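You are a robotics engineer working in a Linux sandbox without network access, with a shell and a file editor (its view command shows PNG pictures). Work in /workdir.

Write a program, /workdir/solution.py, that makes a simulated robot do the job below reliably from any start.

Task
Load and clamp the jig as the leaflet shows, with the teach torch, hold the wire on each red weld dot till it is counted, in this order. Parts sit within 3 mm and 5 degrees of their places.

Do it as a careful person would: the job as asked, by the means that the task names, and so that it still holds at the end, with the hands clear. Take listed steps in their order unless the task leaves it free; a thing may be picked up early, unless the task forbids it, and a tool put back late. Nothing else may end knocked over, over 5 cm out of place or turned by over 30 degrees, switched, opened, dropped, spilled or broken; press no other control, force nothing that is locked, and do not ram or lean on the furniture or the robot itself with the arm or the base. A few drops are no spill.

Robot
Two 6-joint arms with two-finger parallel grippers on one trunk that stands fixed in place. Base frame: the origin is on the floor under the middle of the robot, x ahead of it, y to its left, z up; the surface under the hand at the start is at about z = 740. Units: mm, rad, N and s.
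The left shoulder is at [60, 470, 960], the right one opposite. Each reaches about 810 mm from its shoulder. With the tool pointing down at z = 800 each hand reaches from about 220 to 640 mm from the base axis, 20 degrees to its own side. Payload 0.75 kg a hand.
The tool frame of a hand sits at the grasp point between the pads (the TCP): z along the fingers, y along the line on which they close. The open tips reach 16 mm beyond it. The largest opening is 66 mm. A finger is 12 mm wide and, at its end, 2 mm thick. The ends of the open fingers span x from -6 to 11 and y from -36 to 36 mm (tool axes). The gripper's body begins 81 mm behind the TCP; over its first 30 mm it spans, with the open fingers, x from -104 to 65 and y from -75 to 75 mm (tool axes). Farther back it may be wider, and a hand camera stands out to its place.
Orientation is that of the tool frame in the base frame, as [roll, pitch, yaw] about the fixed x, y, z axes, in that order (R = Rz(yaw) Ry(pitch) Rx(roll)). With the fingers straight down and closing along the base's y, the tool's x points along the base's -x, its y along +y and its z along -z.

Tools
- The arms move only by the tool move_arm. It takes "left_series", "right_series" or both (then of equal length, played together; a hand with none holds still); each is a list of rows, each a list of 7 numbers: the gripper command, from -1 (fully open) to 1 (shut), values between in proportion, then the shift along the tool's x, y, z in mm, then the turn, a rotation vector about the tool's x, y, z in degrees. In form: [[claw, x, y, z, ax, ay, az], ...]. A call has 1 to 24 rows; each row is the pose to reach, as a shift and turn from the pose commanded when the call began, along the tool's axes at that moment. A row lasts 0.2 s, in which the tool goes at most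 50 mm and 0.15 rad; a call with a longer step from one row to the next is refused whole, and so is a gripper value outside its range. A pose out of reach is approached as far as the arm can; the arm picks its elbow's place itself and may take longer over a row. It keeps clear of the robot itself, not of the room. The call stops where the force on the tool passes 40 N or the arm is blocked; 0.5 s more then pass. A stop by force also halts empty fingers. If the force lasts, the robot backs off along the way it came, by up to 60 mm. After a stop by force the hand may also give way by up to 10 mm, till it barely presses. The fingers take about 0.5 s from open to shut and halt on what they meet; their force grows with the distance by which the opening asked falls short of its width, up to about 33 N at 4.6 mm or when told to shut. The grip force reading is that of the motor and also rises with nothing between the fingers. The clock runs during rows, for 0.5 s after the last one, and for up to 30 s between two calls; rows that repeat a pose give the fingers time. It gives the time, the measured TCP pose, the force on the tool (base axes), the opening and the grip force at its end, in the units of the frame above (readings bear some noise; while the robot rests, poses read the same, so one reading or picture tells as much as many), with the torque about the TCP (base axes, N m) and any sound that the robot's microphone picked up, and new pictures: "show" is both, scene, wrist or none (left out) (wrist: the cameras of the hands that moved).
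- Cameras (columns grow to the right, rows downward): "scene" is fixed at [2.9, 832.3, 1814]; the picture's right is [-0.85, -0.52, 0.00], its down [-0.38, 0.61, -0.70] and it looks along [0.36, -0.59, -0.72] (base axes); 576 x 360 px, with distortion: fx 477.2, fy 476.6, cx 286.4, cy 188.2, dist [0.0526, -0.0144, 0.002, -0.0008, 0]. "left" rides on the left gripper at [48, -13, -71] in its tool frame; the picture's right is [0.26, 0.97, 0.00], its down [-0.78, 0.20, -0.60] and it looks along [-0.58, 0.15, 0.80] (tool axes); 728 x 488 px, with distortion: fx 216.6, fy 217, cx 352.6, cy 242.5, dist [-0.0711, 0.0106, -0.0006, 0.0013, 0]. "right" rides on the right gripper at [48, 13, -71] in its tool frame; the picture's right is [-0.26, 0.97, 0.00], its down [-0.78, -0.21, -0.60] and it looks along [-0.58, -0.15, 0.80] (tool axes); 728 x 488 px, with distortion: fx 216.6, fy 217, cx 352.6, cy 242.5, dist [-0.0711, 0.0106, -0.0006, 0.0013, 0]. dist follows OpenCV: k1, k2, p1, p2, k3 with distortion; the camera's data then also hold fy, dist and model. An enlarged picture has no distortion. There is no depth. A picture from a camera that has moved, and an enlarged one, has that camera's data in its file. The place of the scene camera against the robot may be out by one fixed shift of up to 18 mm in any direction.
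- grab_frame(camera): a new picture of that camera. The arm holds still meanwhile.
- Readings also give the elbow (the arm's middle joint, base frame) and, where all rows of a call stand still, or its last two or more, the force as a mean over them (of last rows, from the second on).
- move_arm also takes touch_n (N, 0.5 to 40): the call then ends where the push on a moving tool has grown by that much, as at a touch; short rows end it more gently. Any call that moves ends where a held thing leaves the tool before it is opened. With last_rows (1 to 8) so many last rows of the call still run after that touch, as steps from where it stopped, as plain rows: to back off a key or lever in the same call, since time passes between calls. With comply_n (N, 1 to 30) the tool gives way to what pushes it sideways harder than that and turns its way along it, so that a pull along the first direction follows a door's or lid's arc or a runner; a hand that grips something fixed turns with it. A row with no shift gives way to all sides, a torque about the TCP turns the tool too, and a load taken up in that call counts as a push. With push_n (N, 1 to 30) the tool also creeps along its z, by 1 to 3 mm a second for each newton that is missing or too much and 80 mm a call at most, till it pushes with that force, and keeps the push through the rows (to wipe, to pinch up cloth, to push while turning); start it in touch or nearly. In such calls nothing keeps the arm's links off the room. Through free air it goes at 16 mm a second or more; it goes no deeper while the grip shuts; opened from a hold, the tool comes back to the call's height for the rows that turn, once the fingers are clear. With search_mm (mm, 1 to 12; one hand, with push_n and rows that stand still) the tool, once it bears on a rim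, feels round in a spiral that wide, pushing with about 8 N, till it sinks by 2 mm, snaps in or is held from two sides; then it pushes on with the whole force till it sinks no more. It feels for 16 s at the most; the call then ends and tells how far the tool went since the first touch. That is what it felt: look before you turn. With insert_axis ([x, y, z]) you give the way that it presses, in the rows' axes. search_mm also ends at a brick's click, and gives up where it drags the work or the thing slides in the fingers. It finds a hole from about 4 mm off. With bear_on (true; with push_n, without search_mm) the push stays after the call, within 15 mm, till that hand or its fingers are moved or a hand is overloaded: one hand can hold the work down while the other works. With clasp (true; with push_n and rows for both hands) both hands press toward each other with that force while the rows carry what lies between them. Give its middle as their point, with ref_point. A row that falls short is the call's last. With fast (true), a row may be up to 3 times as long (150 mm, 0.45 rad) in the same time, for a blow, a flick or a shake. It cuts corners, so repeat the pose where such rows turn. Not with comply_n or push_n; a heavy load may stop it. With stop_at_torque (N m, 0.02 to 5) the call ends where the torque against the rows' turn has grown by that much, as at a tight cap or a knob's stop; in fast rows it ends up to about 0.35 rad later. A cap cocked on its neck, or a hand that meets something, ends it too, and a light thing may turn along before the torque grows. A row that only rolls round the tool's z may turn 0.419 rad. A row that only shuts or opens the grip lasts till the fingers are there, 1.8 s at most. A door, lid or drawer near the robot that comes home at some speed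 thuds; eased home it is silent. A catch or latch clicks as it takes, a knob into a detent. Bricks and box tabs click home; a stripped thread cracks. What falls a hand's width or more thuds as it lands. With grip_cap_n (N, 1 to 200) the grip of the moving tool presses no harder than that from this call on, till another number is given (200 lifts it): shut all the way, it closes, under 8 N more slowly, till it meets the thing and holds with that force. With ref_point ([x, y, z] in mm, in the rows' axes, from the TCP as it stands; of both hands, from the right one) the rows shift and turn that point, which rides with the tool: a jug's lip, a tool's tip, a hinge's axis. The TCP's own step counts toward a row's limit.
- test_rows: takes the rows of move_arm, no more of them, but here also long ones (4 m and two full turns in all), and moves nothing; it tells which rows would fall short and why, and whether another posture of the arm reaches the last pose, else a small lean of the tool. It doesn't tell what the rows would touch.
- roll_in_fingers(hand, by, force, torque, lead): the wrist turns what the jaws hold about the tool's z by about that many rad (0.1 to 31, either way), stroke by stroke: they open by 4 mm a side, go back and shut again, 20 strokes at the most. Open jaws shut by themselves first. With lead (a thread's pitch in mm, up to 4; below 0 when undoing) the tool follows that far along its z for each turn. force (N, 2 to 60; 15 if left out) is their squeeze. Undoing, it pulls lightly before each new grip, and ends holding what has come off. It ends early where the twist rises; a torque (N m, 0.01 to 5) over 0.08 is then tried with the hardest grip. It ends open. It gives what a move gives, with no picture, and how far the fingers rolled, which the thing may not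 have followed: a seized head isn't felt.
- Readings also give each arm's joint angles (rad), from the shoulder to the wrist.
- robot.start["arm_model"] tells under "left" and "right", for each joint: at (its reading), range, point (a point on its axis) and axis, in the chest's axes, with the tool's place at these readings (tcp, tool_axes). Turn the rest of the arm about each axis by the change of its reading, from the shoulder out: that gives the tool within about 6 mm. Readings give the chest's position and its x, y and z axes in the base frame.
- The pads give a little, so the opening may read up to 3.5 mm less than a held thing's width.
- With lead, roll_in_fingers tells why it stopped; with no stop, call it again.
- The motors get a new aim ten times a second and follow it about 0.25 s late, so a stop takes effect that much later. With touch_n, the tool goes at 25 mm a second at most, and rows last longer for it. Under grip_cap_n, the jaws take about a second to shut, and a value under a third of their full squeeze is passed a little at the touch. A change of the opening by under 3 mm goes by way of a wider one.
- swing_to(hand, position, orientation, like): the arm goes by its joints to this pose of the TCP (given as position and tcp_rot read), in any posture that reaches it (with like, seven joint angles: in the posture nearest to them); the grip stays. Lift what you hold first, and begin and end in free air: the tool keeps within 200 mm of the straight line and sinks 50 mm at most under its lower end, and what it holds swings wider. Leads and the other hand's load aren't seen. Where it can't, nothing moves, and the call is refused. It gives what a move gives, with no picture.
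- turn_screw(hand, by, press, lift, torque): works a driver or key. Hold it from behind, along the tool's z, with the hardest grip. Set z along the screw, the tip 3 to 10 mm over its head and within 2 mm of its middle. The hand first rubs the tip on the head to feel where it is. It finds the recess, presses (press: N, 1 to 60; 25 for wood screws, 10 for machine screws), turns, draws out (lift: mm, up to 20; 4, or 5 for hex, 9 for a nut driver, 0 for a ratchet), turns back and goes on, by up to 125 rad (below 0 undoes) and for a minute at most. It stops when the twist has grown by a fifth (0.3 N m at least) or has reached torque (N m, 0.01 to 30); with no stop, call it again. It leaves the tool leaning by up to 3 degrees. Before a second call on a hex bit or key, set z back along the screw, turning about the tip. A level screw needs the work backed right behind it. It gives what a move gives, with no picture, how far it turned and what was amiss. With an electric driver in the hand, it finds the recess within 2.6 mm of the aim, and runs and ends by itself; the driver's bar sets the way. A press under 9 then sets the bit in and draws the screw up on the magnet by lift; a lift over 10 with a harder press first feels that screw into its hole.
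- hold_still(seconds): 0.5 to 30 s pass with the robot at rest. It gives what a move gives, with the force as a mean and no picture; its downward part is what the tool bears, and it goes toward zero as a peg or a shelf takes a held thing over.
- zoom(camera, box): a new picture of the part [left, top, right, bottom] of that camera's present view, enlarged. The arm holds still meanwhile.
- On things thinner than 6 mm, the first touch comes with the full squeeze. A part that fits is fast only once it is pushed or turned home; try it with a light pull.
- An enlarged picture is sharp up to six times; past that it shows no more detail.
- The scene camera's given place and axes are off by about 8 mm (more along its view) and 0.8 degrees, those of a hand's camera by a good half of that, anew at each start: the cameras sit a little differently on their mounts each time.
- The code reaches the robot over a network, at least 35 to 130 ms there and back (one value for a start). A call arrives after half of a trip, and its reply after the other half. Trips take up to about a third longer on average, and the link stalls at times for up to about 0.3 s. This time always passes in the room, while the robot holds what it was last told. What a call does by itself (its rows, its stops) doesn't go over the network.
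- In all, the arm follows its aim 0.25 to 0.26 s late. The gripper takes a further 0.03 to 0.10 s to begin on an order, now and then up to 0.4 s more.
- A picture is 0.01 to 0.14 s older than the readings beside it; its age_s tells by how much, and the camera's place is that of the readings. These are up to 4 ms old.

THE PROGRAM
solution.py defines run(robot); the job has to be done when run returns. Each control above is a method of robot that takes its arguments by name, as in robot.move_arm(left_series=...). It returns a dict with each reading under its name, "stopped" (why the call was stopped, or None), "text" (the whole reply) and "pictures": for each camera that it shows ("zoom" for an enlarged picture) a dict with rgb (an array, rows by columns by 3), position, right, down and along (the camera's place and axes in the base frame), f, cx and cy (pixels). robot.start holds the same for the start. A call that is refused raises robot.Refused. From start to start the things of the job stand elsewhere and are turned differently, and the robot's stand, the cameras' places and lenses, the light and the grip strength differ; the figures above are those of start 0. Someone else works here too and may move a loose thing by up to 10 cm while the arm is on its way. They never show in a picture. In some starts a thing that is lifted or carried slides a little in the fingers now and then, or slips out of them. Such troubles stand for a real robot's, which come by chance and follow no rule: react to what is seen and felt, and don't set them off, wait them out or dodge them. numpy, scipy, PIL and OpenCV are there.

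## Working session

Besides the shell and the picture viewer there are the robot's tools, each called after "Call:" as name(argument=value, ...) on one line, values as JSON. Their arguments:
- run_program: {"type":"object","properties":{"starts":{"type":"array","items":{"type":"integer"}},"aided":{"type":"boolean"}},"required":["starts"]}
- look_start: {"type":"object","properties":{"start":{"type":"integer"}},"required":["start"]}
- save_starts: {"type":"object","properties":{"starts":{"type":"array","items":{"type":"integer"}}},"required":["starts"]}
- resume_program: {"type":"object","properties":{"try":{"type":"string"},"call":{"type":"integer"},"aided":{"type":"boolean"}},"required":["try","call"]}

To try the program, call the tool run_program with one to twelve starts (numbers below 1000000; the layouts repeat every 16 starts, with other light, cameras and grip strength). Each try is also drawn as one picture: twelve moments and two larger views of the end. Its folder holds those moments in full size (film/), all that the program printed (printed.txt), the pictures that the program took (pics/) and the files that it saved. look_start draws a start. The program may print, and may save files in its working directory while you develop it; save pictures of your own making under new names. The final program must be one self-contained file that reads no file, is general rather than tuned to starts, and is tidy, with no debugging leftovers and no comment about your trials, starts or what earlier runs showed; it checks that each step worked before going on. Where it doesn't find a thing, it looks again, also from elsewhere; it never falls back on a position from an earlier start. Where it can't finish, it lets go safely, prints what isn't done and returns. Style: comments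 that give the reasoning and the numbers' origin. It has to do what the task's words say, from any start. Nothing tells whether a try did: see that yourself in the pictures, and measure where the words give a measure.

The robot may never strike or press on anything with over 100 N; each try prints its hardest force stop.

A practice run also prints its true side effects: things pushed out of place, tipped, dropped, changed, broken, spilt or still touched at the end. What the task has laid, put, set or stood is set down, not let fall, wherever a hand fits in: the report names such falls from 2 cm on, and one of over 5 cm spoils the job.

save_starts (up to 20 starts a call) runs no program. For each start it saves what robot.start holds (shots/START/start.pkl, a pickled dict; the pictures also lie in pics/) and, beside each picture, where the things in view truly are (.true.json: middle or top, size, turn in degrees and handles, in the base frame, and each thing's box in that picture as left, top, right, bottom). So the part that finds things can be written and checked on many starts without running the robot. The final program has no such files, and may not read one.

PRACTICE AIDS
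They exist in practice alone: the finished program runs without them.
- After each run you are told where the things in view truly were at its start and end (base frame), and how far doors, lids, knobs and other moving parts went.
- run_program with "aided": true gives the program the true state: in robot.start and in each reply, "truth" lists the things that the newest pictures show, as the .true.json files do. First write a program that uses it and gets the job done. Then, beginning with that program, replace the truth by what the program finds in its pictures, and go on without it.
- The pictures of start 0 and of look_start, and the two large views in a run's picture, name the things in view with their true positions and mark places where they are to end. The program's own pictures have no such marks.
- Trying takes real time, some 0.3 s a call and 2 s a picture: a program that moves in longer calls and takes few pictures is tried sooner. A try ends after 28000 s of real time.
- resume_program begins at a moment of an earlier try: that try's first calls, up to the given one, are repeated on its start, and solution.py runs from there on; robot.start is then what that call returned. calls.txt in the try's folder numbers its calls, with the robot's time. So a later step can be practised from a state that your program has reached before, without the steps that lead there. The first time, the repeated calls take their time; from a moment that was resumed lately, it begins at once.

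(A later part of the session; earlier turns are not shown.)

```bash
cd /workdir && cat src/p2_models.py src/p4_parts.py
```

```text
# ------------------------------------------------------------------ the bench and its parts
# All sizes were measured from calibrated close-up pictures.

TABLE, PLATE, FRAME = 740.0, 756.0, 781.0  # heights of the bench, the plate and the loaded frame
QUADRANTS = [(-1, 1), (-1, -1), (1, 1), (1, -1)]


def brass_stop(across_y, face, behind, middle, span, quadrant):
    """A stop 0.6 mm off a part's side, whose upper 8 mm slope back by 4 mm to lead the part in."""
    profile = [(0, 0), (0, 5.5), (4.1, 13.6), (8.8, 13.6), (8.8, 0)]
    corners = np.array([(face + behind * depth, middle + end * span / 2, PLATE + height)
                        for depth, height in profile for end in (-1, 1)])
    return Solid(corners[:, [1, 0, 2] if across_y else [0, 1, 2]] * (*quadrant, 1), BRASS)


STOPS = [brass_stop(*stop, quadrant) for quadrant in QUADRANTS for stop in [
    (False, 70.6, 1, 110, 22), (False, 44.4, -1, 82, 16), (True, 130.6, 1, 57.5, 18),
    (True, 130.6, 1, 31, 12), (True, 104.4, -1, 31, 12), (True, 13.1, 1, 31, 12)]]
BENCH_TOP = box((-228, 480), (-690, 690), (700, TABLE), spacing=200)
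JIG_PLATE = box((-121.1, 121.1), (-174, 174), (TABLE, PLATE), DARK, 8)
CLAMP_BASES = [solid for x, y in QUADRANTS for solid in (
    box((x * 85, x * 111.2), (y * 24.6, y * 59.4), (PLATE, 761.5), PALE),
    box((x * 88, x * 108), (y * 31, y * 53), (761.5, 800)))]
TEACH_UNIT = box((364, 452), (-316, -89), (TABLE, 900), spacing=15)
FIXED = [BENCH_TOP, JIG_PLATE, *STOPS, *CLAMP_BASES, TEACH_UNIT,
         box((-164, 144), (-252, -217), (TABLE, 780), SLATE, 8),  # the empty peg rack
         box((-15, 115), (-375, -315), (TABLE, 745)),  # the torch's rest, and its two forks
         *[box((x - 4, x + 4), (-373, -317), (745, 862)) for x in (5, 100)]]
BOLTS = [(x * 107.9, y * 161.8, PLATE + 1) for x, y in QUADRANTS]
JIG_OUTLINE = outline_of(FIXED, [*[ring((45 * k - 10, -234.5, 780), 6, DARK) for k in range(-3, 4)],
                                 *[ring((0, y, PLATE), 5, DARK) for y in (-117.5, 0, 117.5)],
                                 *[ring(bolt, 6.4, PALE) for bolt in BOLTS]])


class Kind:
    """The shape of a movable thing.

    Its `spins` are the turns that leave it the same. Its `rests` are the poses in which it stays
    on the level z = 0, the upright one first.
    """

    def __init__(self, name, solids, marks=(), spins=(shift(),), rests=()):
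        self.name, self.solids, self.spins = name, solids, np.array(spins)
        self.outline = outline_of(solids, marks)
        self.points = np.concatenate([solid.points for solid in solids])
        self.low, self.high = self.points.min(0), self.points.max(0)
        self.corners = combinations(*zip(self.low, self.high)).T
        self.rests = [shift(z=-carry(T, self.points)[:, 2].min()) @ T for T in rests]


def patch(middle, half_x, half_y, tone):
    """The outline of a level rectangle."""
    xs, ys = np.arange(2 - half_x, half_x - 1, 2.5), np.arange(1.5 - half_y, half_y - 1, 1.5)
    return np.concatenate([part for side in (-1, 1) for part in (
        mark(combinations(xs, [side * half_y], [0]).T + middle, (0, side, 0), tone),
        mark(combinations([side * half_x], ys, [0]).T + middle, (side, 0, 0), tone))])


def bar_kind(name, half, holes, marks=()):
    """A 25 mm square tube. Its frame lies at its middle, x along it, z through its holes."""
    section = [(a * y, b * z) for y, z in ((12.5, 10.5), (10.5, 12.5)) for a, b in QUADRANTS]
    body = Solid([(x, y, z) for x in (-half, half) for y, z in section], METAL, 3)
    rolls = turn('x', [0, 90, 180, 270])
    faces = [carry_outline(roll, patch((0, 0, 12.5), half, 10.5, PALE)) for roll in rolls]
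    faces += [carry_outline(roll, ring((x, 0, 12.5), radius, DARK)) for roll in rolls[::2] for x, radius in holes]
    spins = [turn('z', yaw) @ turn('x', roll) for roll in ([0] if marks else [0, 180]) for yaw in (0, 180)]
    return Kind(name, [body], [*faces, *marks], spins, [*rolls, *turn('y', [-90, 90])])


def peg_kind(name, head, stem, marks, lying):
    """Its frame lies under its head, z up its axis. It stands, lies, or stands on its head."""
    return Kind(name, [head, stem], marks, turn('z', np.arange(0, 360, 12)), turn('y', [0, lying, 180]))


DOT = 40.5  # from the middle of a marked tube
RAIL = bar_kind('rail', 130, [(-82, 6.3), (82, 6.3)])
PLAIN = bar_kind('plain tube', 44.5, [(0, 5.3)])
MARKED = bar_kind('marked tube', 44.5, [(0, 5.3)], [ring((x, 0, 12.5), 3.5, RED) for x in (-DOT, DOT)]
                  + [patch((x, 0, 12.5), 1, 9, RED) for x in (-33, 33)])
PIN = peg_kind('pin', turned([(8, 0), (10, 2), (10, 19), (8, 21)], BLUE),
               turned([(3.5, -37), (5, -34), (5, 0)], METAL), [ring((0, 0, 21), 8, PALE)], 82)
BUSH = peg_kind('bush', turned([(9, 0), (10, 1.2), (10, 11.6), (9.6, 12)], METAL),
                turned([(4.7, -24), (6, -22), (6, 0)], METAL),
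                [ring((0, 0, 12), 9.7, PALE), ring((0, 0, 12), 3.8, METAL)], 80)
BARS, PEGS = (RAIL, MARKED, PLAIN), (PIN, BUSH)

# The parts' places in the leaflet's order, far ones first so that no hand reaches over a part.
SLOTS = [*[(RAIL, shift(x, 0, PLATE + 12.5) @ turn('z', 90)) for x in (57.5, -57.5)],
         *[(kind, shift(0, y, PLATE + 12.5)) for kind, y in ((MARKED, 117.5), (PLAIN, 0), (MARKED, -117.5))],
         *[(PIN, shift(0, y, FRAME)) for y in (117.5, 0, -117.5)],
         *[(BUSH, shift(x, y, FRAME)) for y in (82, -82) for x in (57.5, -57.5)]]

# The leaflet is a board that leans back, behind the jig. Its frame lies at the middle of its foot.
LEAFLET = Kind('leaflet', [
    Solid([(x + thick, y, z) for x, z in ((0, 3), (146, 265)) for thick in (0, 2) for y in (-210, 210)], PALE, 12),
    Solid([(x, y, z) for x, z in ((5, 0), (150, 260), (195, 0)) for y in (-208, 208)], spacing=20)])

# A clamp's lever is one rigid L. Its frame lies at the pivot, x along the bar; when shut, z is up.
LEVER = Kind('clamp', [
    *moved([turned([(8.25, 27), (8.25, 65.4)], RED), box((-4, 4), (-6, 6), (0, 27))], turn('y', -7)),
    box((-6, 47), (-6, 6), (-5, 6)), turned([(6.5, -11), (6.5, -5), (4, 9)]).moved(shift(x=40.5))])
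LEVER_OPEN = 100


def lever_pose(quadrant, angle):
    x, y = quadrant
    return shift(98 * x, 42 * y, 792) @ turn('z', 90 + 90 * x) @ turn('y', -angle)


# The torch's frame lies in its handle, x toward the cable. The wire's z points back up the nozzle.
TORCH_AT_REST = shift(40, -345, 858)
WIRE = shift(-153.5, 0, -99) @ turn('y', 30)
NOZZLE = Kind('nozzle', [turned([(1, 0), (1, 14)]), turned([(6.6, 13.5), (8.9, 30.5), (8.9, 59.5)], RED),
                         turned([(9.3, 59.5), (9.3, 66)], DARK)])
TORCH = Kind('torch', [
    Solid([(15 + end * x, a * y, b * z) for x, y, z in ((60, 8, 9), (54, 14, 9), (54, 8, 15))
           for end in (-1, 1) for a, b in QUADRANTS], BLUE, 3),
    Solid([(x, y, z) for x in (-61, -46) for y, z, _ in circle(6) * 12.2], BRASS, 2),
    turned([(11.6, 75), (6.4, 103.5)], DARK).moved(turn('y', 90)),
    *moved(NOZZLE.solids, WIRE),
    Solid([(x, y, z) for y in (-6, 6) for x, z in (
        (-61, 6), (-61, -6), (-86, 3), (-108, -12), (-126, -39), (-115, -45))])])


class Thing:
    """A movable thing where it is believed to be. `done` marks one that sits in its place."""

    def __init__(self, kind, pose):
        self.kind, self.done = kind, False
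        self.put(pose)

    def put(self, pose):
        self.pose, self.place = pose, pose[:3, 3]
        self.solids = moved(self.kind.solids, pose)


# The hand, in the tool's frame. A finger's y counts from half the opening.
FINGER_TIPS = np.array([3.5, 0, 16])
FINGER = Solid([(x, y, z) for z, xs, ys in [
    (16.3, (-1.5, 8.4), (0, 1.8)), (-25, (-16, 17), (4, 19.6)), (-55, (-26, 32), (5, 26)),
    (-81, (-26, 30), (5, 26))] for x in xs for y in ys])
FINGER_END = Solid([(x, y, z) for z, xs, ys in [
    (16.8, (-1.5, 8.44), (0.08, 1.84)), (-25, (-15.95, 16.95), (3.96, 19.63))]
    for x in xs for y in ys], DARK, 1.5)
HAND_BODY = [box((-22, 22), (-77, 77), (-111, -81), spacing=10),  # the fingers' slide
             box((-32, 32), (-32, 32), (-235, -111), spacing=15),
             box((-112, -32), (-25, 25), (-135, -88), spacing=10),  # a bracket
             box((22, 68), (-26, 26), (-110, -73), spacing=10)]  # the camera


def finger_pair(finger, opening):
    return [finger.moved(np.diag([1, side, 1, 1]) @ shift(y=opening / 2)) for side in (-1, 1)]


def hand_solids(opening):
    return finger_pair(FINGER, opening) + HAND_BODY


# ------------------------------------------------------------------ recognising parts

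SURE = 0.55  # the share of support that shows a part; a wrong outline gets about a third
# Pale things that are no parts; the last are the plate's bolts and label, and the rack's screws.
DECOYS = [TEACH_UNIT, *CLAMP_BASES, *[turned([(7, 0), (7, 4)]).moved(shift(*bolt)) for bolt in BOLTS],
          box((-118, -88), (62, 150), (PLATE, PLATE + 1), spacing=20),
          *[box((x - 7, x + 7), (-242, -227), (TABLE, TABLE + 7)) for x in (-175, 155)]]


def rested(kind, pose):
    """The nearest pose in which a part rests on the bench or on the plate."""
    rest = max(kind.rests, key=lambda rest: rest[2, :3] @ pose[2, :3])
    level = PLATE if JIG_PLATE.distance(np.r_[pose[:2, 3], TABLE + 8]) < 0 else TABLE
    return shift(*pose[:2, 3], level) @ turn('z', heading((pose @ inverse(rest))[:3, 0])) @ rest


def levelled(kind, pose):
    """A peg looks the same however it is spun. When it leans, its y is kept level."""
    if kind in PEGS and 10 < tilt(pose[:3, 2]) < 170:
        return shift(*pose[:3, 3]) @ turn('z', heading(pose[:3, 2])) @ turn('y', tilt(pose[:3, 2]))
    return pose


def distance_between(kind, one, other):
    """How far a part's ends are apart in two poses; for a bar, those of its top face."""
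    ends = [(0, 0, 0), (0, 0, kind.high[2])] if kind in PEGS else [kind.high * (x, 0, 1) for x in (-1, 1)]
    return min(length(carry(one @ spin, ends) - carry(other, ends)).max() for spin in kind.spins)


def colour_votes(view, kind):
    """From -1 to 1 for each pixel: whether it has the colour of this kind of part's top.

    The wood's red is the measure of the light. A pin's blue passes its red by 0.65 of that or more,
    the rack's by 0.25. Steel seen from above is a grey of 0.9 or more, all else of less than 0.75.
    """
    red, _, blue = np.moveaxis(view.rgb, 2, 0)
    light = np.median(np.r_[red[(blue < 0.8 * red) & (blue > 0.3 * red) & (red > 60)], 160])
    excess = (blue - red) / light - 0.45 if kind is PIN else (1.5 * view.rgb.min(2) - 0.5 * view.rgb.max(2)) / light - 0.75
    return np.float32(np.clip(excess / 0.12, -1, 1))


def colour_map(view, kind, known):
    """The votes in 2 mm cells at the height of a bar's top, with 0 for all that is hidden or known."""
    votes, covered = colour_votes(view, kind), np.zeros(view.rgb.shape[:2], np.uint8)
    for solid in view.hand + known + DECOYS:
        ahead = solid.points[unit(solid.points - view.eye) @ view.pose[:3, 2] > 0.3]
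        if len(ahead):
            cv2.fillConvexPoly(covered, cv2.convexHull(np.int32(view.project(ahead).round())), 1)
    votes[cv2.dilate(covered, np.ones((3, 3))) > 0] = 0
    points = combinations(np.arange(-250, 320, 2), np.arange(-640, 640, 2), [TABLE + 25]).T.reshape(285, 640, 3)
    return sample(votes, view.project(points)) * (view.frames(points) & (tilt(unit(view.eye - points)) < 66)), points


def contrast(votes, inside, *outsides):
    """For each cell, from -1 to 1, how far the votes are for the area inside and against the others."""
    kernel = 0.65 * inside / inside.sum() - 0.35 * np.mean([outside / outside.sum() for outside in outsides], 0)
    scores = cv2.filter2D(votes, -1, np.float32(kernel), borderType=cv2.BORDER_CONSTANT)
    scores[:22] = 0  # the pale floor shows beside the front edge of the bench
    return scores


def peg_suspects(view, kind, known):
    """Points on the sight lines of patches like a peg's head, or like the glint along a fallen bush."""
    votes, points = colour_map(view, kind, known)
    x, y = np.mgrid[-24:25:2, -24:25:2]
    radius = np.hypot(x, y)
    scores = [contrast(votes, radius < 9, abs(radius - 19) < 4)]
    for way in circle(16)[:8] if kind is BUSH else []:
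        across = abs(y * way[0] - x * way[1])
        scores.append(contrast(votes, (across < 3) & (radius < 14), (across > 9) & (radius < 20), radius > 22) - 0.2)
    return [points[[i], j] for i, j in peaks(np.max(scores, 0), 9, 0.42)[:8]]


def bar_suspects(view, kind, known):
    """The ends of strips of a bar's size: pale inside, and not so beside them or beyond their ends."""
    votes, points = colour_map(view, kind, known)
    half, ways, scores = kind.high[0], circle(90)[:45], []
    x, y = np.mgrid[-half // 2 - 13:half // 2 + 14, -half // 2 - 13:half // 2 + 14] * 2
    for way in ways:
        along, across = abs(x * way[0] + y * way[1]) - half, abs(y * way[0] - x * way[1])
        scores.append(contrast(votes, (along < 0) & (across < 11), (along < 0) & (abs(across - 19) < 4),
                               (abs(along - 14) < 6) & (across < 10)))
    best = np.argmax(scores, 0)
    return [points[i, j] + np.outer((-half, half), ways[best[i, j]])
            for i, j in peaks(np.max(scores, 0), 10, 0.5 if kind is RAIL else 0.6)[:6]]


def peg_poses(kind, eye, ends):
    """Poses with the coloured patch on this sight line: first in every rest, then propped up."""
    upright, lying, inverted = kind.rests

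    def on_line(rest, yaw, level):
        pose = shift(z=level) @ turn('z', yaw) @ rest
        anchor = carry(pose, (0, 0, 11 if kind is PIN or rest is upright else -3))
        return shift(*eye + (ends[0] - eye) * (eye - anchor)[2] / (eye - ends[0])[2] - anchor) @ pose

    ways = [(upright, 0), (inverted, 0)] + [(lying, yaw) for yaw in range(0, 360, 15)]
    poses = [on_line(*way, level) for way in ways for level in (TABLE, PLATE, PLATE + 12, FRAME)]
    yield [pose for pose in poses if abs(rested(kind, pose) - pose).max() < 1] or poses[:2]
    yield poses + [on_line(shift(z=-carry(turn('y', lean), kind.points)[:, 2].min()) @ turn('y', lean), yaw, level)
                   for lean in (25, 50, 115) for yaw in range(0, 360, 30) for level in (TABLE, PLATE)]


def bar_poses(kind, eye, ends):
    """Poses with the top's ends on these sight lines: on the bench, then propped up, then also rolled."""
    def on_lines(levels, roll):
        a, b = eye + (ends - eye) * ((eye[2] - 25 - np.array(levels)) / (eye - ends)[:, 2])[:, None]
        top = shift(*(a + b) / 2) @ turn('z', heading(b - a)) @ turn('y', tilt(unit(b - a)) - 90)
        return top @ turn('x', roll) @ shift(z=-12.5)

    yield on_lines((TABLE, TABLE), 0) @ shift(*combinations((-14, 0, 14), (-10, 0, 10)))
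    for rolls in ([0], [-25, 25]):
        yield [on_lines(levels, roll) for levels in TABLE + combinations(*[range(0, 61, 15)] * 2).T for roll in rolls]


def best_fit(view, kind, poses, others):
    """The best match of a part that lies within a centimetre or so of one of these poses."""
    size = np.degrees(1 / np.maximum(length(kind.corners[:, None] * (1 - np.eye(3))).max(0), 25))  # per mm

    def on_level(pose, rough):
        return measure(view, kind, pose, others, shift(*pose[:3, 3]), sigmas(3.5, 3.5, 2, 0.6, 0.6, 2.5 * size[2]), rough)

    ranked = sorted((on_level(pose, True) for pose in poses), key=lambda fit: -fit.evidence)
    best = max((on_level(fit.pose, False) for fit in ranked[:4]), key=lambda fit: fit.evidence)
    # It may lie askew; and which face of a bar is up shows only in the holes and marks.
    for roll in (0, 90, 180, 270) if kind in BARS else [0]:
        pose = best.pose @ turn('x', roll)
        fit = measure(view, kind, pose, others, pose, sigmas(3, 3, 3, *3 * size) / (9 if roll else 1))
        if fit.evidence > best.evidence + 3 + (0 if roll else 0.15 * abs(best.evidence)):
            best = fit
    best.pose = levelled(kind, best.pose)
    return best


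def settled(view, kind, pose, rest):
    """A picture tells a part's distance only to a twentieth; its resting on something tells it better."""
    middle = kind.solids[0].high * (0, 0, kind in PEGS)
    sight = carry(pose, middle) - view.eye
    stretch = (carry(rest, middle) - view.eye)[2] / sight[2] - 1
    rest = shift(*carry(pose, middle) + sight * stretch - carry(rest, middle)) @ rest
    likely = abs(stretch) < 0.025 + 4 / length(sight) and distance_between(kind, shift(*sight * stretch) @ pose, rest) < 4
    return rest if likely else pose


def could_be_rail(view, pose, others):
    """Whether what looks like a tube may go on: beyond an end is neither bare bench nor another thing."""
    votes = colour_votes(view, RAIL)
    for end in (-1, 1):
        strip = carry(pose, combinations(end * np.arange(58, 150, 5), (-7, 7), [11]).T)
        bare = view.shows(strip, others) & (sample(votes, view.project(strip)) < -0.5)
        if bare.sum() < 6 and min(solid.distance(strip).min() for solid in others) > -3:
            return True
    return False


def is_whole(view, kind, fit, others):
    """Whether a match is of a whole part, and not of a piece of some other thing."""
    if fit.share < SURE or len(fit.contour) < 20:
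        return False
    body = kind.solids[0].moved(fit.pose)
    shown = view.shows(body.points[body.points[:, 2] > body.points[:, 2].mean()], others).mean()
    if kind in PEGS:
        return shown > 0.6
    beyond = fit.contour[:, 0, 0] / (kind.high[0] - 0.5)
    ends = [np.mean(fit.support[end]) for end in (beyond > 1, beyond < -1) if end.sum() > 3]
    if kind is not RAIL and (len(ends) < 2 or could_be_rail(view, fit.pose, others)):
        return False
    return shown > 0.6 and min(ends, default=0) > 0.4


def identify(view, kinds, ends, others, thorough):
    """The part of one of these kinds that a suspect is, or None. Propped-up ones take long to try."""
    found = []
    for poses in (peg_poses if kinds[0] in PEGS else bar_poses)(kinds[0], view.eye, ends):
        found += [(best_fit(view, kind, poses, others), kind) for kind in kinds]
        # Marks down, a marked tube looks like the plain one: that has the first claim.
        fit, kind = max(found, key=lambda pair: pair[0].evidence + 3 * (pair[1] is PLAIN))
        if fit.share > 0.75 or not thorough:
            break
    identify.fit=fit
    pose = settled(view, kind, fit.pose, rested(kind, fit.pose))
    return Thing(kind, pose) if is_whole(view, kind, fit, others) else None


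def is_gone(view, part, others):
    """Whether the place of a part's top is in plain view and lacks its colour."""
    body = part.solids[0]
    top = body.points[body.points[:, 2] > body.high[2] - 3]
    top = 0.7 * top + 0.3 * top.mean(0)
    near = length(part.place - view.eye) < 320 and tilt(unit(view.eye - part.place)) < 50
    return near and view.shows(top, others).all() and sample(colour_votes(view, part.kind), view.project(top)).max() < -0.5
```

```bash
cd /workdir && cat src/p7_cell.py src/p8_load.py
```

```text
# ------------------------------------------------------------------ the robot at the bench

PARKED = {'left': np.array([-80.0, -15, 115, 0, 80, 0]), 'right': np.array([80.0, -15, 115, 0, 80, 0])}
STAND = box((-250, 165), (-700, 700), (780, 826), spacing=200)  # under the arms, in the robot's frame
FOREARM = box((-30, 30), (-35, 35), (-200, 100), spacing=25)  # in the frame of the forearm's roll
SIDES = [(0, 0), (-0.6, 0.3), (0.2, -0.6), (0.2, 0.6)]  # to look from, in mm aside per mm of height


class Cell:
    """The two arms, and what is known of the things on the bench."""

    def __init__(self, robot):
        self.robot = robot
        self.arms = [Arm(robot, name) for name in SHOULDERS]
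        self.levers = [Thing(LEVER, lever_pose(quadrant, LEVER_OPEN)) for quadrant in QUADRANTS]
        self.torch = Thing(TORCH, TORCH_AT_REST)
        self.leaflet = Thing(LEAFLET, shift(245, 205, TABLE))  # give or take 60 mm, till it is seen
        self.stand, self.parts = STAND, []
        self.scene = View(robot.start['pictures']['scene'])

    def loose(self, *but):
        but += tuple(arm.held for arm in self.arms)
        return [solid for thing in [*self.levers, self.torch, self.leaflet, *self.parts] if thing not in but
                for solid in thing.solids]

    def obstacles(self, *but):
        return [*FIXED, self.stand, *self.loose(*but)]

    def enlarge(self, camera, view, points):
        """A new picture, from where `view` was taken, that these points fill, or with 0.25 mm a pixel."""
        pixels = view.project(points)
        finest = 0.25 * view.focal[0] / carry(inverse(view.pose), points)[:, 2].mean()
        scale = np.clip(max(finest, *np.ptp(pixels, axis=0) / view.size), 1 / 6, 0.9)
        half = view.size * scale / 2
        middle = np.clip((pixels.min(0) + pixels.max(0)) / 2, half, view.size - half)
        reply = self.robot.zoom(camera=camera, box=np.r_[middle - half, middle + half].astype(int).tolist())
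        close = View(reply['pictures']['zoom'])
        close.pose, close.hand = view.pose, view.hand
        return close

    def find_jig(self):
        """Draw the arms out of the scene camera's way, and put everything into the jig's frame."""
        for arm in self.arms:
            arm.take_command()
        for inward in (1, 0, 0.5):
            for arm in self.arms:
                waist, *folded = PARKED[arm.name]
                arm.follow(subdivide([arm.q, np.r_[arm.q[0], folded], np.r_[inward * waist, folded]]))
            self.scene = View(self.robot.grab_frame(camera='scene')['pictures']['scene'])
            given = self.scene.pose
            for jig in jig_guesses(self.scene):
                self.scene.pose = inverse(jig) @ given
                close = self.enlarge('scene', self.scene, box((-170, 170), (-260, 200), (TABLE, 800)).points)
                if locate_camera(close, self.loose(), sigmas(10, 10, 12, 0.8, 0.8, 0.8)):
                    # The jig stands square to the robot. At this distance the camera's given place
                    # is far better than its given axes, so the place alone ties the two frames.
                    base = shift(*(close.pose - given)[:2, 3])
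                    self.scene.pose, self.stand = close.pose, STAND.moved(base)
                    for arm in self.arms:
                        arm.shoulder = base @ arm.shoulder
                    self.leaflet.put(measure(self.scene, LEAFLET, self.leaflet.pose, [], self.leaflet.pose,
                                             sigmas(20, 30, 2, 0.3, 0.5, 4)).pose)
                    return
        raise Trouble('the scene camera does not show the jig')

    def route(self, arm, goal):
        """The lowest way over the bench that leaves 18 mm of room, else the roomiest."""
        obstacles, body = self.obstacles(), arm.solids

        def room(path):
            path = np.array(path)
            return min(clearance(moved(body, pose) + [FOREARM.moved(arm.shoulder @ forearm)], obstacles)
                       for pose, forearm in zip(arm.pose_at(path), link_poses(path)[3]))

        def climb(q, height):
            pose = arm.pose_at(q)
            rise = max(0, height - min(solid.low[2] for solid in moved(body, pose)))
            inward = unit(arm.shoulder[:2, 3] - pose[:2, 3])
            tops = [np.clip(arm.joints_for(shift(*way * rise, rise) @ pose), LOWEST, HIGHEST)
                    for way in (inward * 0.15, -pose[:2, 2], inward)]
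            return max(tops, key=lambda top: min(8, room(subdivide([q, top]))))

        routes = []
        for height in (825, 865, 900, 960, 1040):  # over pins, clamps, the torch and the leaflet
            tops = [climb(arm.q, height), climb(goal, height)]
            routes.append((room(subdivide(tops, 0.7)), -height, [*tops, goal]))
            if routes[-1][0] >= 18:
                break
        gap, _, corners = max(routes)
        if gap < 3:
            raise Trouble('there is no free way for the %s arm' % arm.name)
        return corners

    def travel(self, arm, goal):
        """Go to these joint angles. Only one arm is over the bench at a time."""
        if goal is not PARKED[arm.name]:
            self.park(*[other for other in self.arms if other is not arm])
        goal = np.clip(goal, LOWEST, HIGHEST)
        # In a stretched arm friction alone can read as 40 N and stop the call: go on more slowly.
        for pace in (1, 0.5, 0.3, 0.3):
            if arm.follow(subdivide([arm.q] + self.route(arm, goal), pace)):
                if abs(arm.q - goal).max() < 3:
                    return
                arm.take_command()  # friction explains no such miss
        raise Trouble('the %s arm does not get through: %s' % (arm.name, arm.reply['stopped']))

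    def park(self, *arms):
        for arm in arms:
            if abs(arm.q - PARKED[arm.name]).max() > 6:
                self.travel(arm, PARKED[arm.name])

    def look(self, arm):
        arm.send([arm.aim], show='wrist')
        view = View(arm.reply['pictures'][arm.name])
        arm.calibrate(view, self.loose())
        return view

    def look_at(self, arm, spot, distance=300, side=(0, 0)):
        """Look at a spot from above, or from as far to one side (mm per mm of height) as the arm can."""
        azimuth, lean, roll = combinations(range(0, 360, 20), range(0, 61, 12), range(0, 360, 30))
        sights = shift(*spot) @ turn('z', azimuth) @ turn('y', 180 + lean) @ turn('z', roll) @ shift(z=-distance)
        # The middle of the camera's free view, over the fingertips, is 20 degrees off the tool's z.
        tools = sights @ turn('y', 20) @ shift(*-arm.mount[:3, 3])
        joints = arm.joints_for(tools)
        costs = strain(joints) + 6 * length(sights[:, :3, 2] + unit(np.r_[side, 1])) + length(joints - arm.q) / 200
        arm.opening = arm.opening if arm.held else 66
        for i in np.argsort(costs)[:np.isfinite(costs).sum()]:
            if clearance(moved(arm.solids, tools[i]), self.obstacles()) > 18:
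                self.travel(arm, joints[i])
                break
        return self.look(arm)

    def first_look(self, arm):
        """Look at the jig from one side after another, till a picture has calibrated the arm."""
        for side in SIDES:
            view = self.look_at(arm, (0, 0, PLATE), 300, side)
            if arm.errors.any():
                return view
        raise Trouble('the %s hand camera does not show the jig' % arm.name)

    def nearest_arm(self, place):
        return min(self.arms, key=lambda arm: length(arm.shoulder[:2, 3] - place[:2]))

    def close_up(self, arm, view, kind, pose):
        return self.enlarge(arm.name, view, carry(pose, kind.corners + 15 * np.sign(kind.corners)))

    def missing(self, kind):
        return sum(slot[0] is kind for slot in SLOTS) > sum(part.kind is kind for part in self.parts)

    def spot_parts(self, arm, view, thorough):
        """Add the missing parts that a picture suggests and an enlarged one bears out."""
        closes = []
        for group in ([RAIL], [PLAIN, MARKED], [PIN], [BUSH]):
            find = bar_suspects if group[0] in BARS else peg_suspects
            for ends in find(view, group[0], self.loose()) if any(map(self.missing, group)) else []:
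                kinds, beneath = list(filter(self.missing, group)), view.on_level([view.project(ends.mean(0))], TABLE + 8)
                if not kinds or not view.shows(beneath, [solid for part in self.parts for solid in part.solids]).all():
                    continue
                around = np.concatenate([circle(8) * 36 + end for end in ends])
                if not any(close.frames(around).all() for close in closes):
                    closes.append(self.enlarge(arm.name, view, around))
                close = next((close for close in closes if close.frames(around).all()), closes[-1])
                part = identify(close, kinds, ends, self.obstacles(), thorough)
                if part and clearance(part.solids, self.obstacles()) > -5:
                    self.parts.append(part)

    def survey(self, kinds, looks, near=None):
        """Look over the bench, first near a given place, till no part of these kinds is missing."""
        spots = [(0, -330), (0, 330), (160, -160), (-150, -150), (0, 0), (150, 100), (0, -480), (-150, 200), (0, 520)]
        if near is not None:
            spots = sorted([near[:2], *spots], key=lambda spot: length(near[:2] - spot))
        for (i, spot), (j, side) in sorted(itertools.product(enumerate(spots), enumerate(SIDES)),
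                                           key=lambda way: way[0][0] + way[1][0] * (6 if near is None else 1.5))[:looks]:
            if any(map(self.missing, kinds)):
                arm = self.nearest_arm(spot)
                self.spot_parts(arm, self.look_at(arm, (*spot, PLATE), 230 if j else 300, side), j or near is not None)


# ------------------------------------------------------------------ loading the jig

# How far over its seat a part's lowest point is level with what it has to get into.
ENTRY = {RAIL: 14, MARKED: 25, PLAIN: 25, PIN: 37, BUSH: 24}


def examine(cell, arm, part, in_slot=False):
    """Measure a part from close by, or forget it if it is not about where it was."""
    view, kind, before = cell.look(arm), part.kind, part.pose
    close = cell.close_up(arm, view, kind, before)
    yaws = (0, -8, 8) if kind in PEGS and before[2, 2] < 0.9 else [0]
    fit = best_fit(close, kind, shift(*part.place) @ turn('z', yaws) @ shift(*-part.place) @ before, cell.obstacles(part))
    cell.parts = [other for other in cell.parts if (
        fit.share > SURE - 0.05 if other is part else other.done or not is_gone(view, other, cell.obstacles(other)))]
    if part in cell.parts:
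        seen = fit.pose
        if kind in PEGS or not in_slot:
            seen = settled(close, kind, seen, before if in_slot else rested(kind, seen))
        part.put(min(seen @ kind.spins, key=lambda pose: abs(pose - before).sum()))
    cell.spot_parts(arm, view, part not in cell.parts)
    if part not in cell.parts:
        raise Trouble('the %s is not where it was' % kind.name)


def fit_held(view, kind, pose, pads, others):
    """A held thing can slide along the pads and swing between them; a peg can also twist.

    But mostly it stays, and a loose fit is easily misled: so each looser one has to be clearly better.
    """
    def fit_near(pose, rough):
        return measure(view, kind, pose, others, pads, sigmas(2.5, 0.5, 3, 2, 2.5, 1), rough)

    fit, loose = measure(view, kind, pose, others, pads, sigmas(*[0.3] * 6)), fit_near(pose, False)
    if loose.share > fit.share + (0.07 if kind in PEGS else 0.02):
        fit = loose
    if fit.share < 0.65:
        swing, other = combinations(range(-90, 91, 9), range(-2, 3))
        slips = turn('y', swing) @ (turn('z', 12 * other) if kind in PEGS else shift(x=9 * other))
        ranked = sorted((fit_near(pose, True) for pose in pads @ slips @ inverse(pads) @ pose),
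                        key=lambda rough: -rough.evidence)
        slipped = max((fit_near(rough.pose, False) for rough in ranked[:3]), key=lambda fine: fine.evidence)
        if slipped.share > fit.share + 0.1:
            fit = slipped
    return fit


def check_grip(cell, arm):
    kind, view = arm.held.kind, cell.look(arm)
    fit = fit_held(cell.close_up(arm, view, kind, arm.load_pose), kind, arm.load_pose,
                   arm.pose @ shift(*FINGER_TIPS), cell.obstacles())
    if fit.share > 0.45:
        arm.grip = inverse(fit.pose) @ arm.pose
    arm.held.put(arm.load_pose)


def roomy_opening(pose, width, obstacles):
    """The opening that leaves the fingers as much room inside as outside, up to 9 mm a side."""
    return max(width + np.arange(5, 19), key=lambda opening: min(
        (opening - width) / 2, clearance(moved(finger_pair(FINGER, opening), pose), obstacles) + 1))


def grasp(arm, pose, width, obstacles, squeeze=FULL_SQUEEZE):
    """Come down round a thing from above, and shut the fingers on it."""
    arm.open(roomy_opening(pose, width, obstacles))
    arm.reach(shift(z=25) @ pose, (1.5, 5))
    arm.reach(pose, (1, 1.8))
    arm.open(0, squeeze)
    # The pads give by up to 3.5 mm, and a thing held askew is wider.
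    if not 0.7 * width < arm.gap < 1.35 * width:
        raise Trouble('the fingers shut to %.0f mm instead of %.0f' % (arm.gap, width))


def rise(arm, height):
    """Straight up; the shoulder's friction swallows some of a first try."""
    top = shift(z=height) @ arm.pose
    for _ in range(3):
        arm.slide(top)
        if arm.miss(top)[1] > -5:
            return


def way_out(part, tool, width, obstacles):
    """The shortest drag after which a part can go straight up: it may lie under a clamp's handle."""
    around = [solid for solid in obstacles if solid is not BENCH_TOP]
    lying = clearance(moved(part.solids, shift(z=3)), around, 2)
    for reach, way in itertools.product((0, 8, 16, 24, 32, 45, 60, 90), circle(8)):
        drag = shift(*way * reach)
        if (all(clearance(moved(part.solids, shift(*way * reach * k / 4 + (0, 0, 3))), around) >= lying - 0.5 for k in range(1, 5))
                and all(clearance(moved(part.solids, shift(z=z) @ drag), around) > (3 if reach else -1) for z in (12, 30, 50))
                and (not reach or hand_gap(drag @ tool, width, around) > 2)):
            return drag
    return shift()


def hover(cell, arm, tool):
    """Go over a grasp, as low as the wide open hand is free."""
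    above = next(pose for pose in shift(z=range(45, 400, 10)) @ tool if hand_gap(pose, 66, cell.obstacles()) > 8)
    arm.opening = 66
    cell.travel(arm, arm.joints_for(above))


def approach(cell, arm, part, tool):
    """Look at a part from over a grasp. Gives how it has moved, or None if that calls for a new plan."""
    planned = part.pose
    hover(cell, arm, tool)
    examine(cell, arm, part)
    return part.pose @ inverse(planned) if distance_between(part.kind, part.pose, planned) < 7 else None


def pick(cell, move):
    """Take a part up, unless it is seen too far from where it was."""
    arm, part = move.arm, move.part
    change = approach(cell, arm, part, move.source @ move.grip)
    if change is None:
        return False
    tool = change @ move.source @ move.grip
    grasp(arm, tool, move.width, cell.obstacles(part))
    arm.take(part, change @ move.source)
    drag = way_out(part, tool, move.width, cell.obstacles())
    if drag[:2, 3].any():
        arm.reach(shift(z=1) @ drag @ tool, (3, 5))
    rise(arm, 45)
    return True


def draw_out(cell, part):
    """Stroke a part that no hand can get round toward where there is more room, and find it again."""
    arm, first, last = plan_drag(cell.arms, part, cell.obstacles(part))
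    change = approach(cell, arm, part, first)
    if change is not None:
        arm.open(0)
        arm.reach(shift(z=10) @ change @ first, (1, 2))
        arm.slide(change @ first, 4, free=False)
        arm.follow(arm.line(change @ first, change @ last, 2.5), free=False)
        rise(arm, 50)
        cell.parts.remove(part)
        cell.survey([part.kind], 8, part.place)


def enter(arm, move, side):
    """Bring a part's lowest points a centimetre into its slot."""
    kind = move.part.kind
    ends = [kind.low * (x, 0, 1) for x in ((-1, 1) if kind in BARS else [0])]
    ends, level = carry(inverse(arm.grip), ends), shift(z=ENTRY[kind] - 3 * (kind in PEGS)) @ move.target
    if kind in (MARKED, PLAIN):
        # A tube has 1 mm of play between the rails, less than the arm can aim. So one end goes in
        # first, well short of its rail, and is pushed against it; then the other end fits.
        edge = shift(side * kind.high[0], move.target[1, 3], FRAME)
        above, *steps = [edge @ shift(side * x, 0, z) @ turn('y', side * pitch) @ inverse(edge) @ level
                         for x, z, pitch in ((-4, 4, 7), (-4, -6, 7), (3, -6, 7), (3, -11, 0))]
    else:
        above, *steps = shift(z=[4, -10]) @ level
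    arm.reach(above @ arm.grip, (0.8, 2.2), ends)
    for step in steps:
        arm.slide(step @ arm.grip, 2.5, free=False)


def put(cell, move, side):
    """Set the held part down and let go. False, with it still in hand, if it does not get there."""
    arm, part, kind = move.arm, move.part, move.part.kind
    entry = ENTRY[kind] * move.in_jig
    cell.travel(arm, arm.joints_for(shift(z=entry + 30) @ move.target @ arm.grip))
    for _ in range(3):
        arm.slide(shift(z=entry + 15) @ move.target @ arm.grip)
        believed = arm.load_pose
        check_grip(cell, arm)
        tool = move.target @ arm.grip
        if np.isinf(reach_cost(arm, tool[None])) or hand_gap(shift(z=3) @ tool, move.width + 3, cell.obstacles()) < -1:
            return False
        if distance_between(kind, believed, arm.load_pose) < 5:
            break
    if move.in_jig:
        enter(arm, move, side)
        check_grip(cell, arm)
        height = part.place[2] - move.target[2, 3]
        if height > entry - 5 - 3 * (kind in PEGS) or distance_between(kind, part.pose, shift(z=height) @ move.target) > 4:
            rise(arm, entry + 15 - height)
            return False
    else:
        arm.reach(shift(z=6) @ tool, (3, 2))
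    tool = move.target @ arm.grip
    arm.slide(shift(z=-2.5) @ tool, 4, free=False)
    arm.let_go()
    arm.open(roomy_opening(tool, move.width, cell.obstacles(part)))
    part.put(shift(z=-3 * (move.in_jig and kind in PEGS)) @ move.target)
    rise(arm, 45)
    return True


def advance(cell, move, slots):
    """Make a carry toward the first of these slots, or to a free spot if there are none."""
    part = move.part
    if not (move.arm.held or pick(cell, move)):
        return
    for tries, side in enumerate((1, -1, 1, -1, 1)):
        if put(cell, move, side):
            if move.in_jig:
                examine(cell, move.arm, part, in_slot=True)
            return
        # After three tries a new grip is the better hope, so the part goes back on the bench.
        move = plan_move(cell.arms, part, slots if tries < 2 else [], cell.obstacles())
        if not move:
            break
    raise Trouble('the %s cannot be set down' % part.kind.name)


def sits(part, slot):
    """The task allows 3 mm. An end that has not dropped home is 5 mm up or more, on a stop's slope."""
    return length(part.place - slot[:3, 3]) < 2.8 and distance_between(part.kind, part.pose, slot) < 4


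def in_the_way(part):
    """Whether a part is where the frame is to lie, or the fingers that lay it."""
    return clearance(part.solids, [box((-70, 70), (-130, 130), (PLATE, 850), spacing=10)]) < 14


def recover(cell):
    """After a trouble: set down what is still held, open the hand and lift it clear."""
    for arm in cell.arms:
        if arm.held:
            lowered = next(shift(z=-z) for z in range(0, 400, 2) if clearance(
                moved(arm.held.kind.solids, shift(z=-z) @ arm.load_pose)
                + moved(hand_solids(arm.gap), shift(z=-z) @ arm.pose), cell.obstacles()) < 1)
            arm.slide(lowered @ arm.pose, 4, free=False)
            arm.let_go()
        if hand_gap(arm.pose, arm.gap, cell.obstacles()) < 10:
            arm.open(max(arm.opening, arm.gap + 8 * (arm.opening == 0)))
            rise(arm, 50)


def next_move(cell, kind, slots):
    """The part to move next, its move if there is one, and the slots that it is bound for."""
    loose = sorted((part for part in cell.parts if not part.done), key=lambda part: length(part.place - slots[0][:3, 3]))
    wishes = [(part, []) for part in loose if part.kind is not kind and in_the_way(part)]
    wishes = wishes or [(part, slots) for part in loose if part.kind is kind]
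    first = wishes[0][0]
    if clearance(first.solids, moved(kind.solids, slots[0])) < 10:
        wishes = wishes[:1]
    wishes += [(part, []) for part in loose if part is not first and clearance(part.solids, first.solids, 30) < 30]
    for part, places in wishes:
        move = plan_move(cell.arms, part, places, cell.obstacles(part))
        if move:
            return part, move, places
    return first, None, []


def fill(cell, kind, slots):
    """Get a part of this kind into the first slot. Each round does one carry, as the pictures call for."""
    trouble = 'it does not come to sit right'
    for _ in range(16):
        if all(part.done for part in cell.parts if part.kind is kind):
            cell.survey([kind], 30)
        spare = [part for part in cell.parts if part.kind is kind and not part.done]
        if not spare:
            raise Trouble('no picture shows the next %s' % kind.name)
        for part in spare:
            if sits(part, slots[0]):
                part.done = True
                part.put(slots[0])
                return
        part, move, places = next_move(cell, kind, slots)
        try:
            if move:
                advance(cell, move, places)
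            else:
                draw_out(cell, part)
        except Trouble as error:
            trouble = error
            print('Trying again: %s.' % error)
            recover(cell)
            cell.parts = [other for other in cell.parts if other is not part]
            cell.survey([part.kind], 8, part.place)
    raise Trouble('a %s is not loaded: %s' % (kind.name, trouble))


def load_jig(cell):
    for arm in cell.arms:
        cell.spot_parts(arm, cell.first_look(arm), False)
    cell.survey(BARS + PEGS, 10)
    for k, (kind, slot) in enumerate(SLOTS):
        # The near rail's slot is a good place for the far rail to change hands.
        fill(cell, kind, [slot] + [pose for other, pose in SLOTS[k + 1:] if other is kind is RAIL])
```

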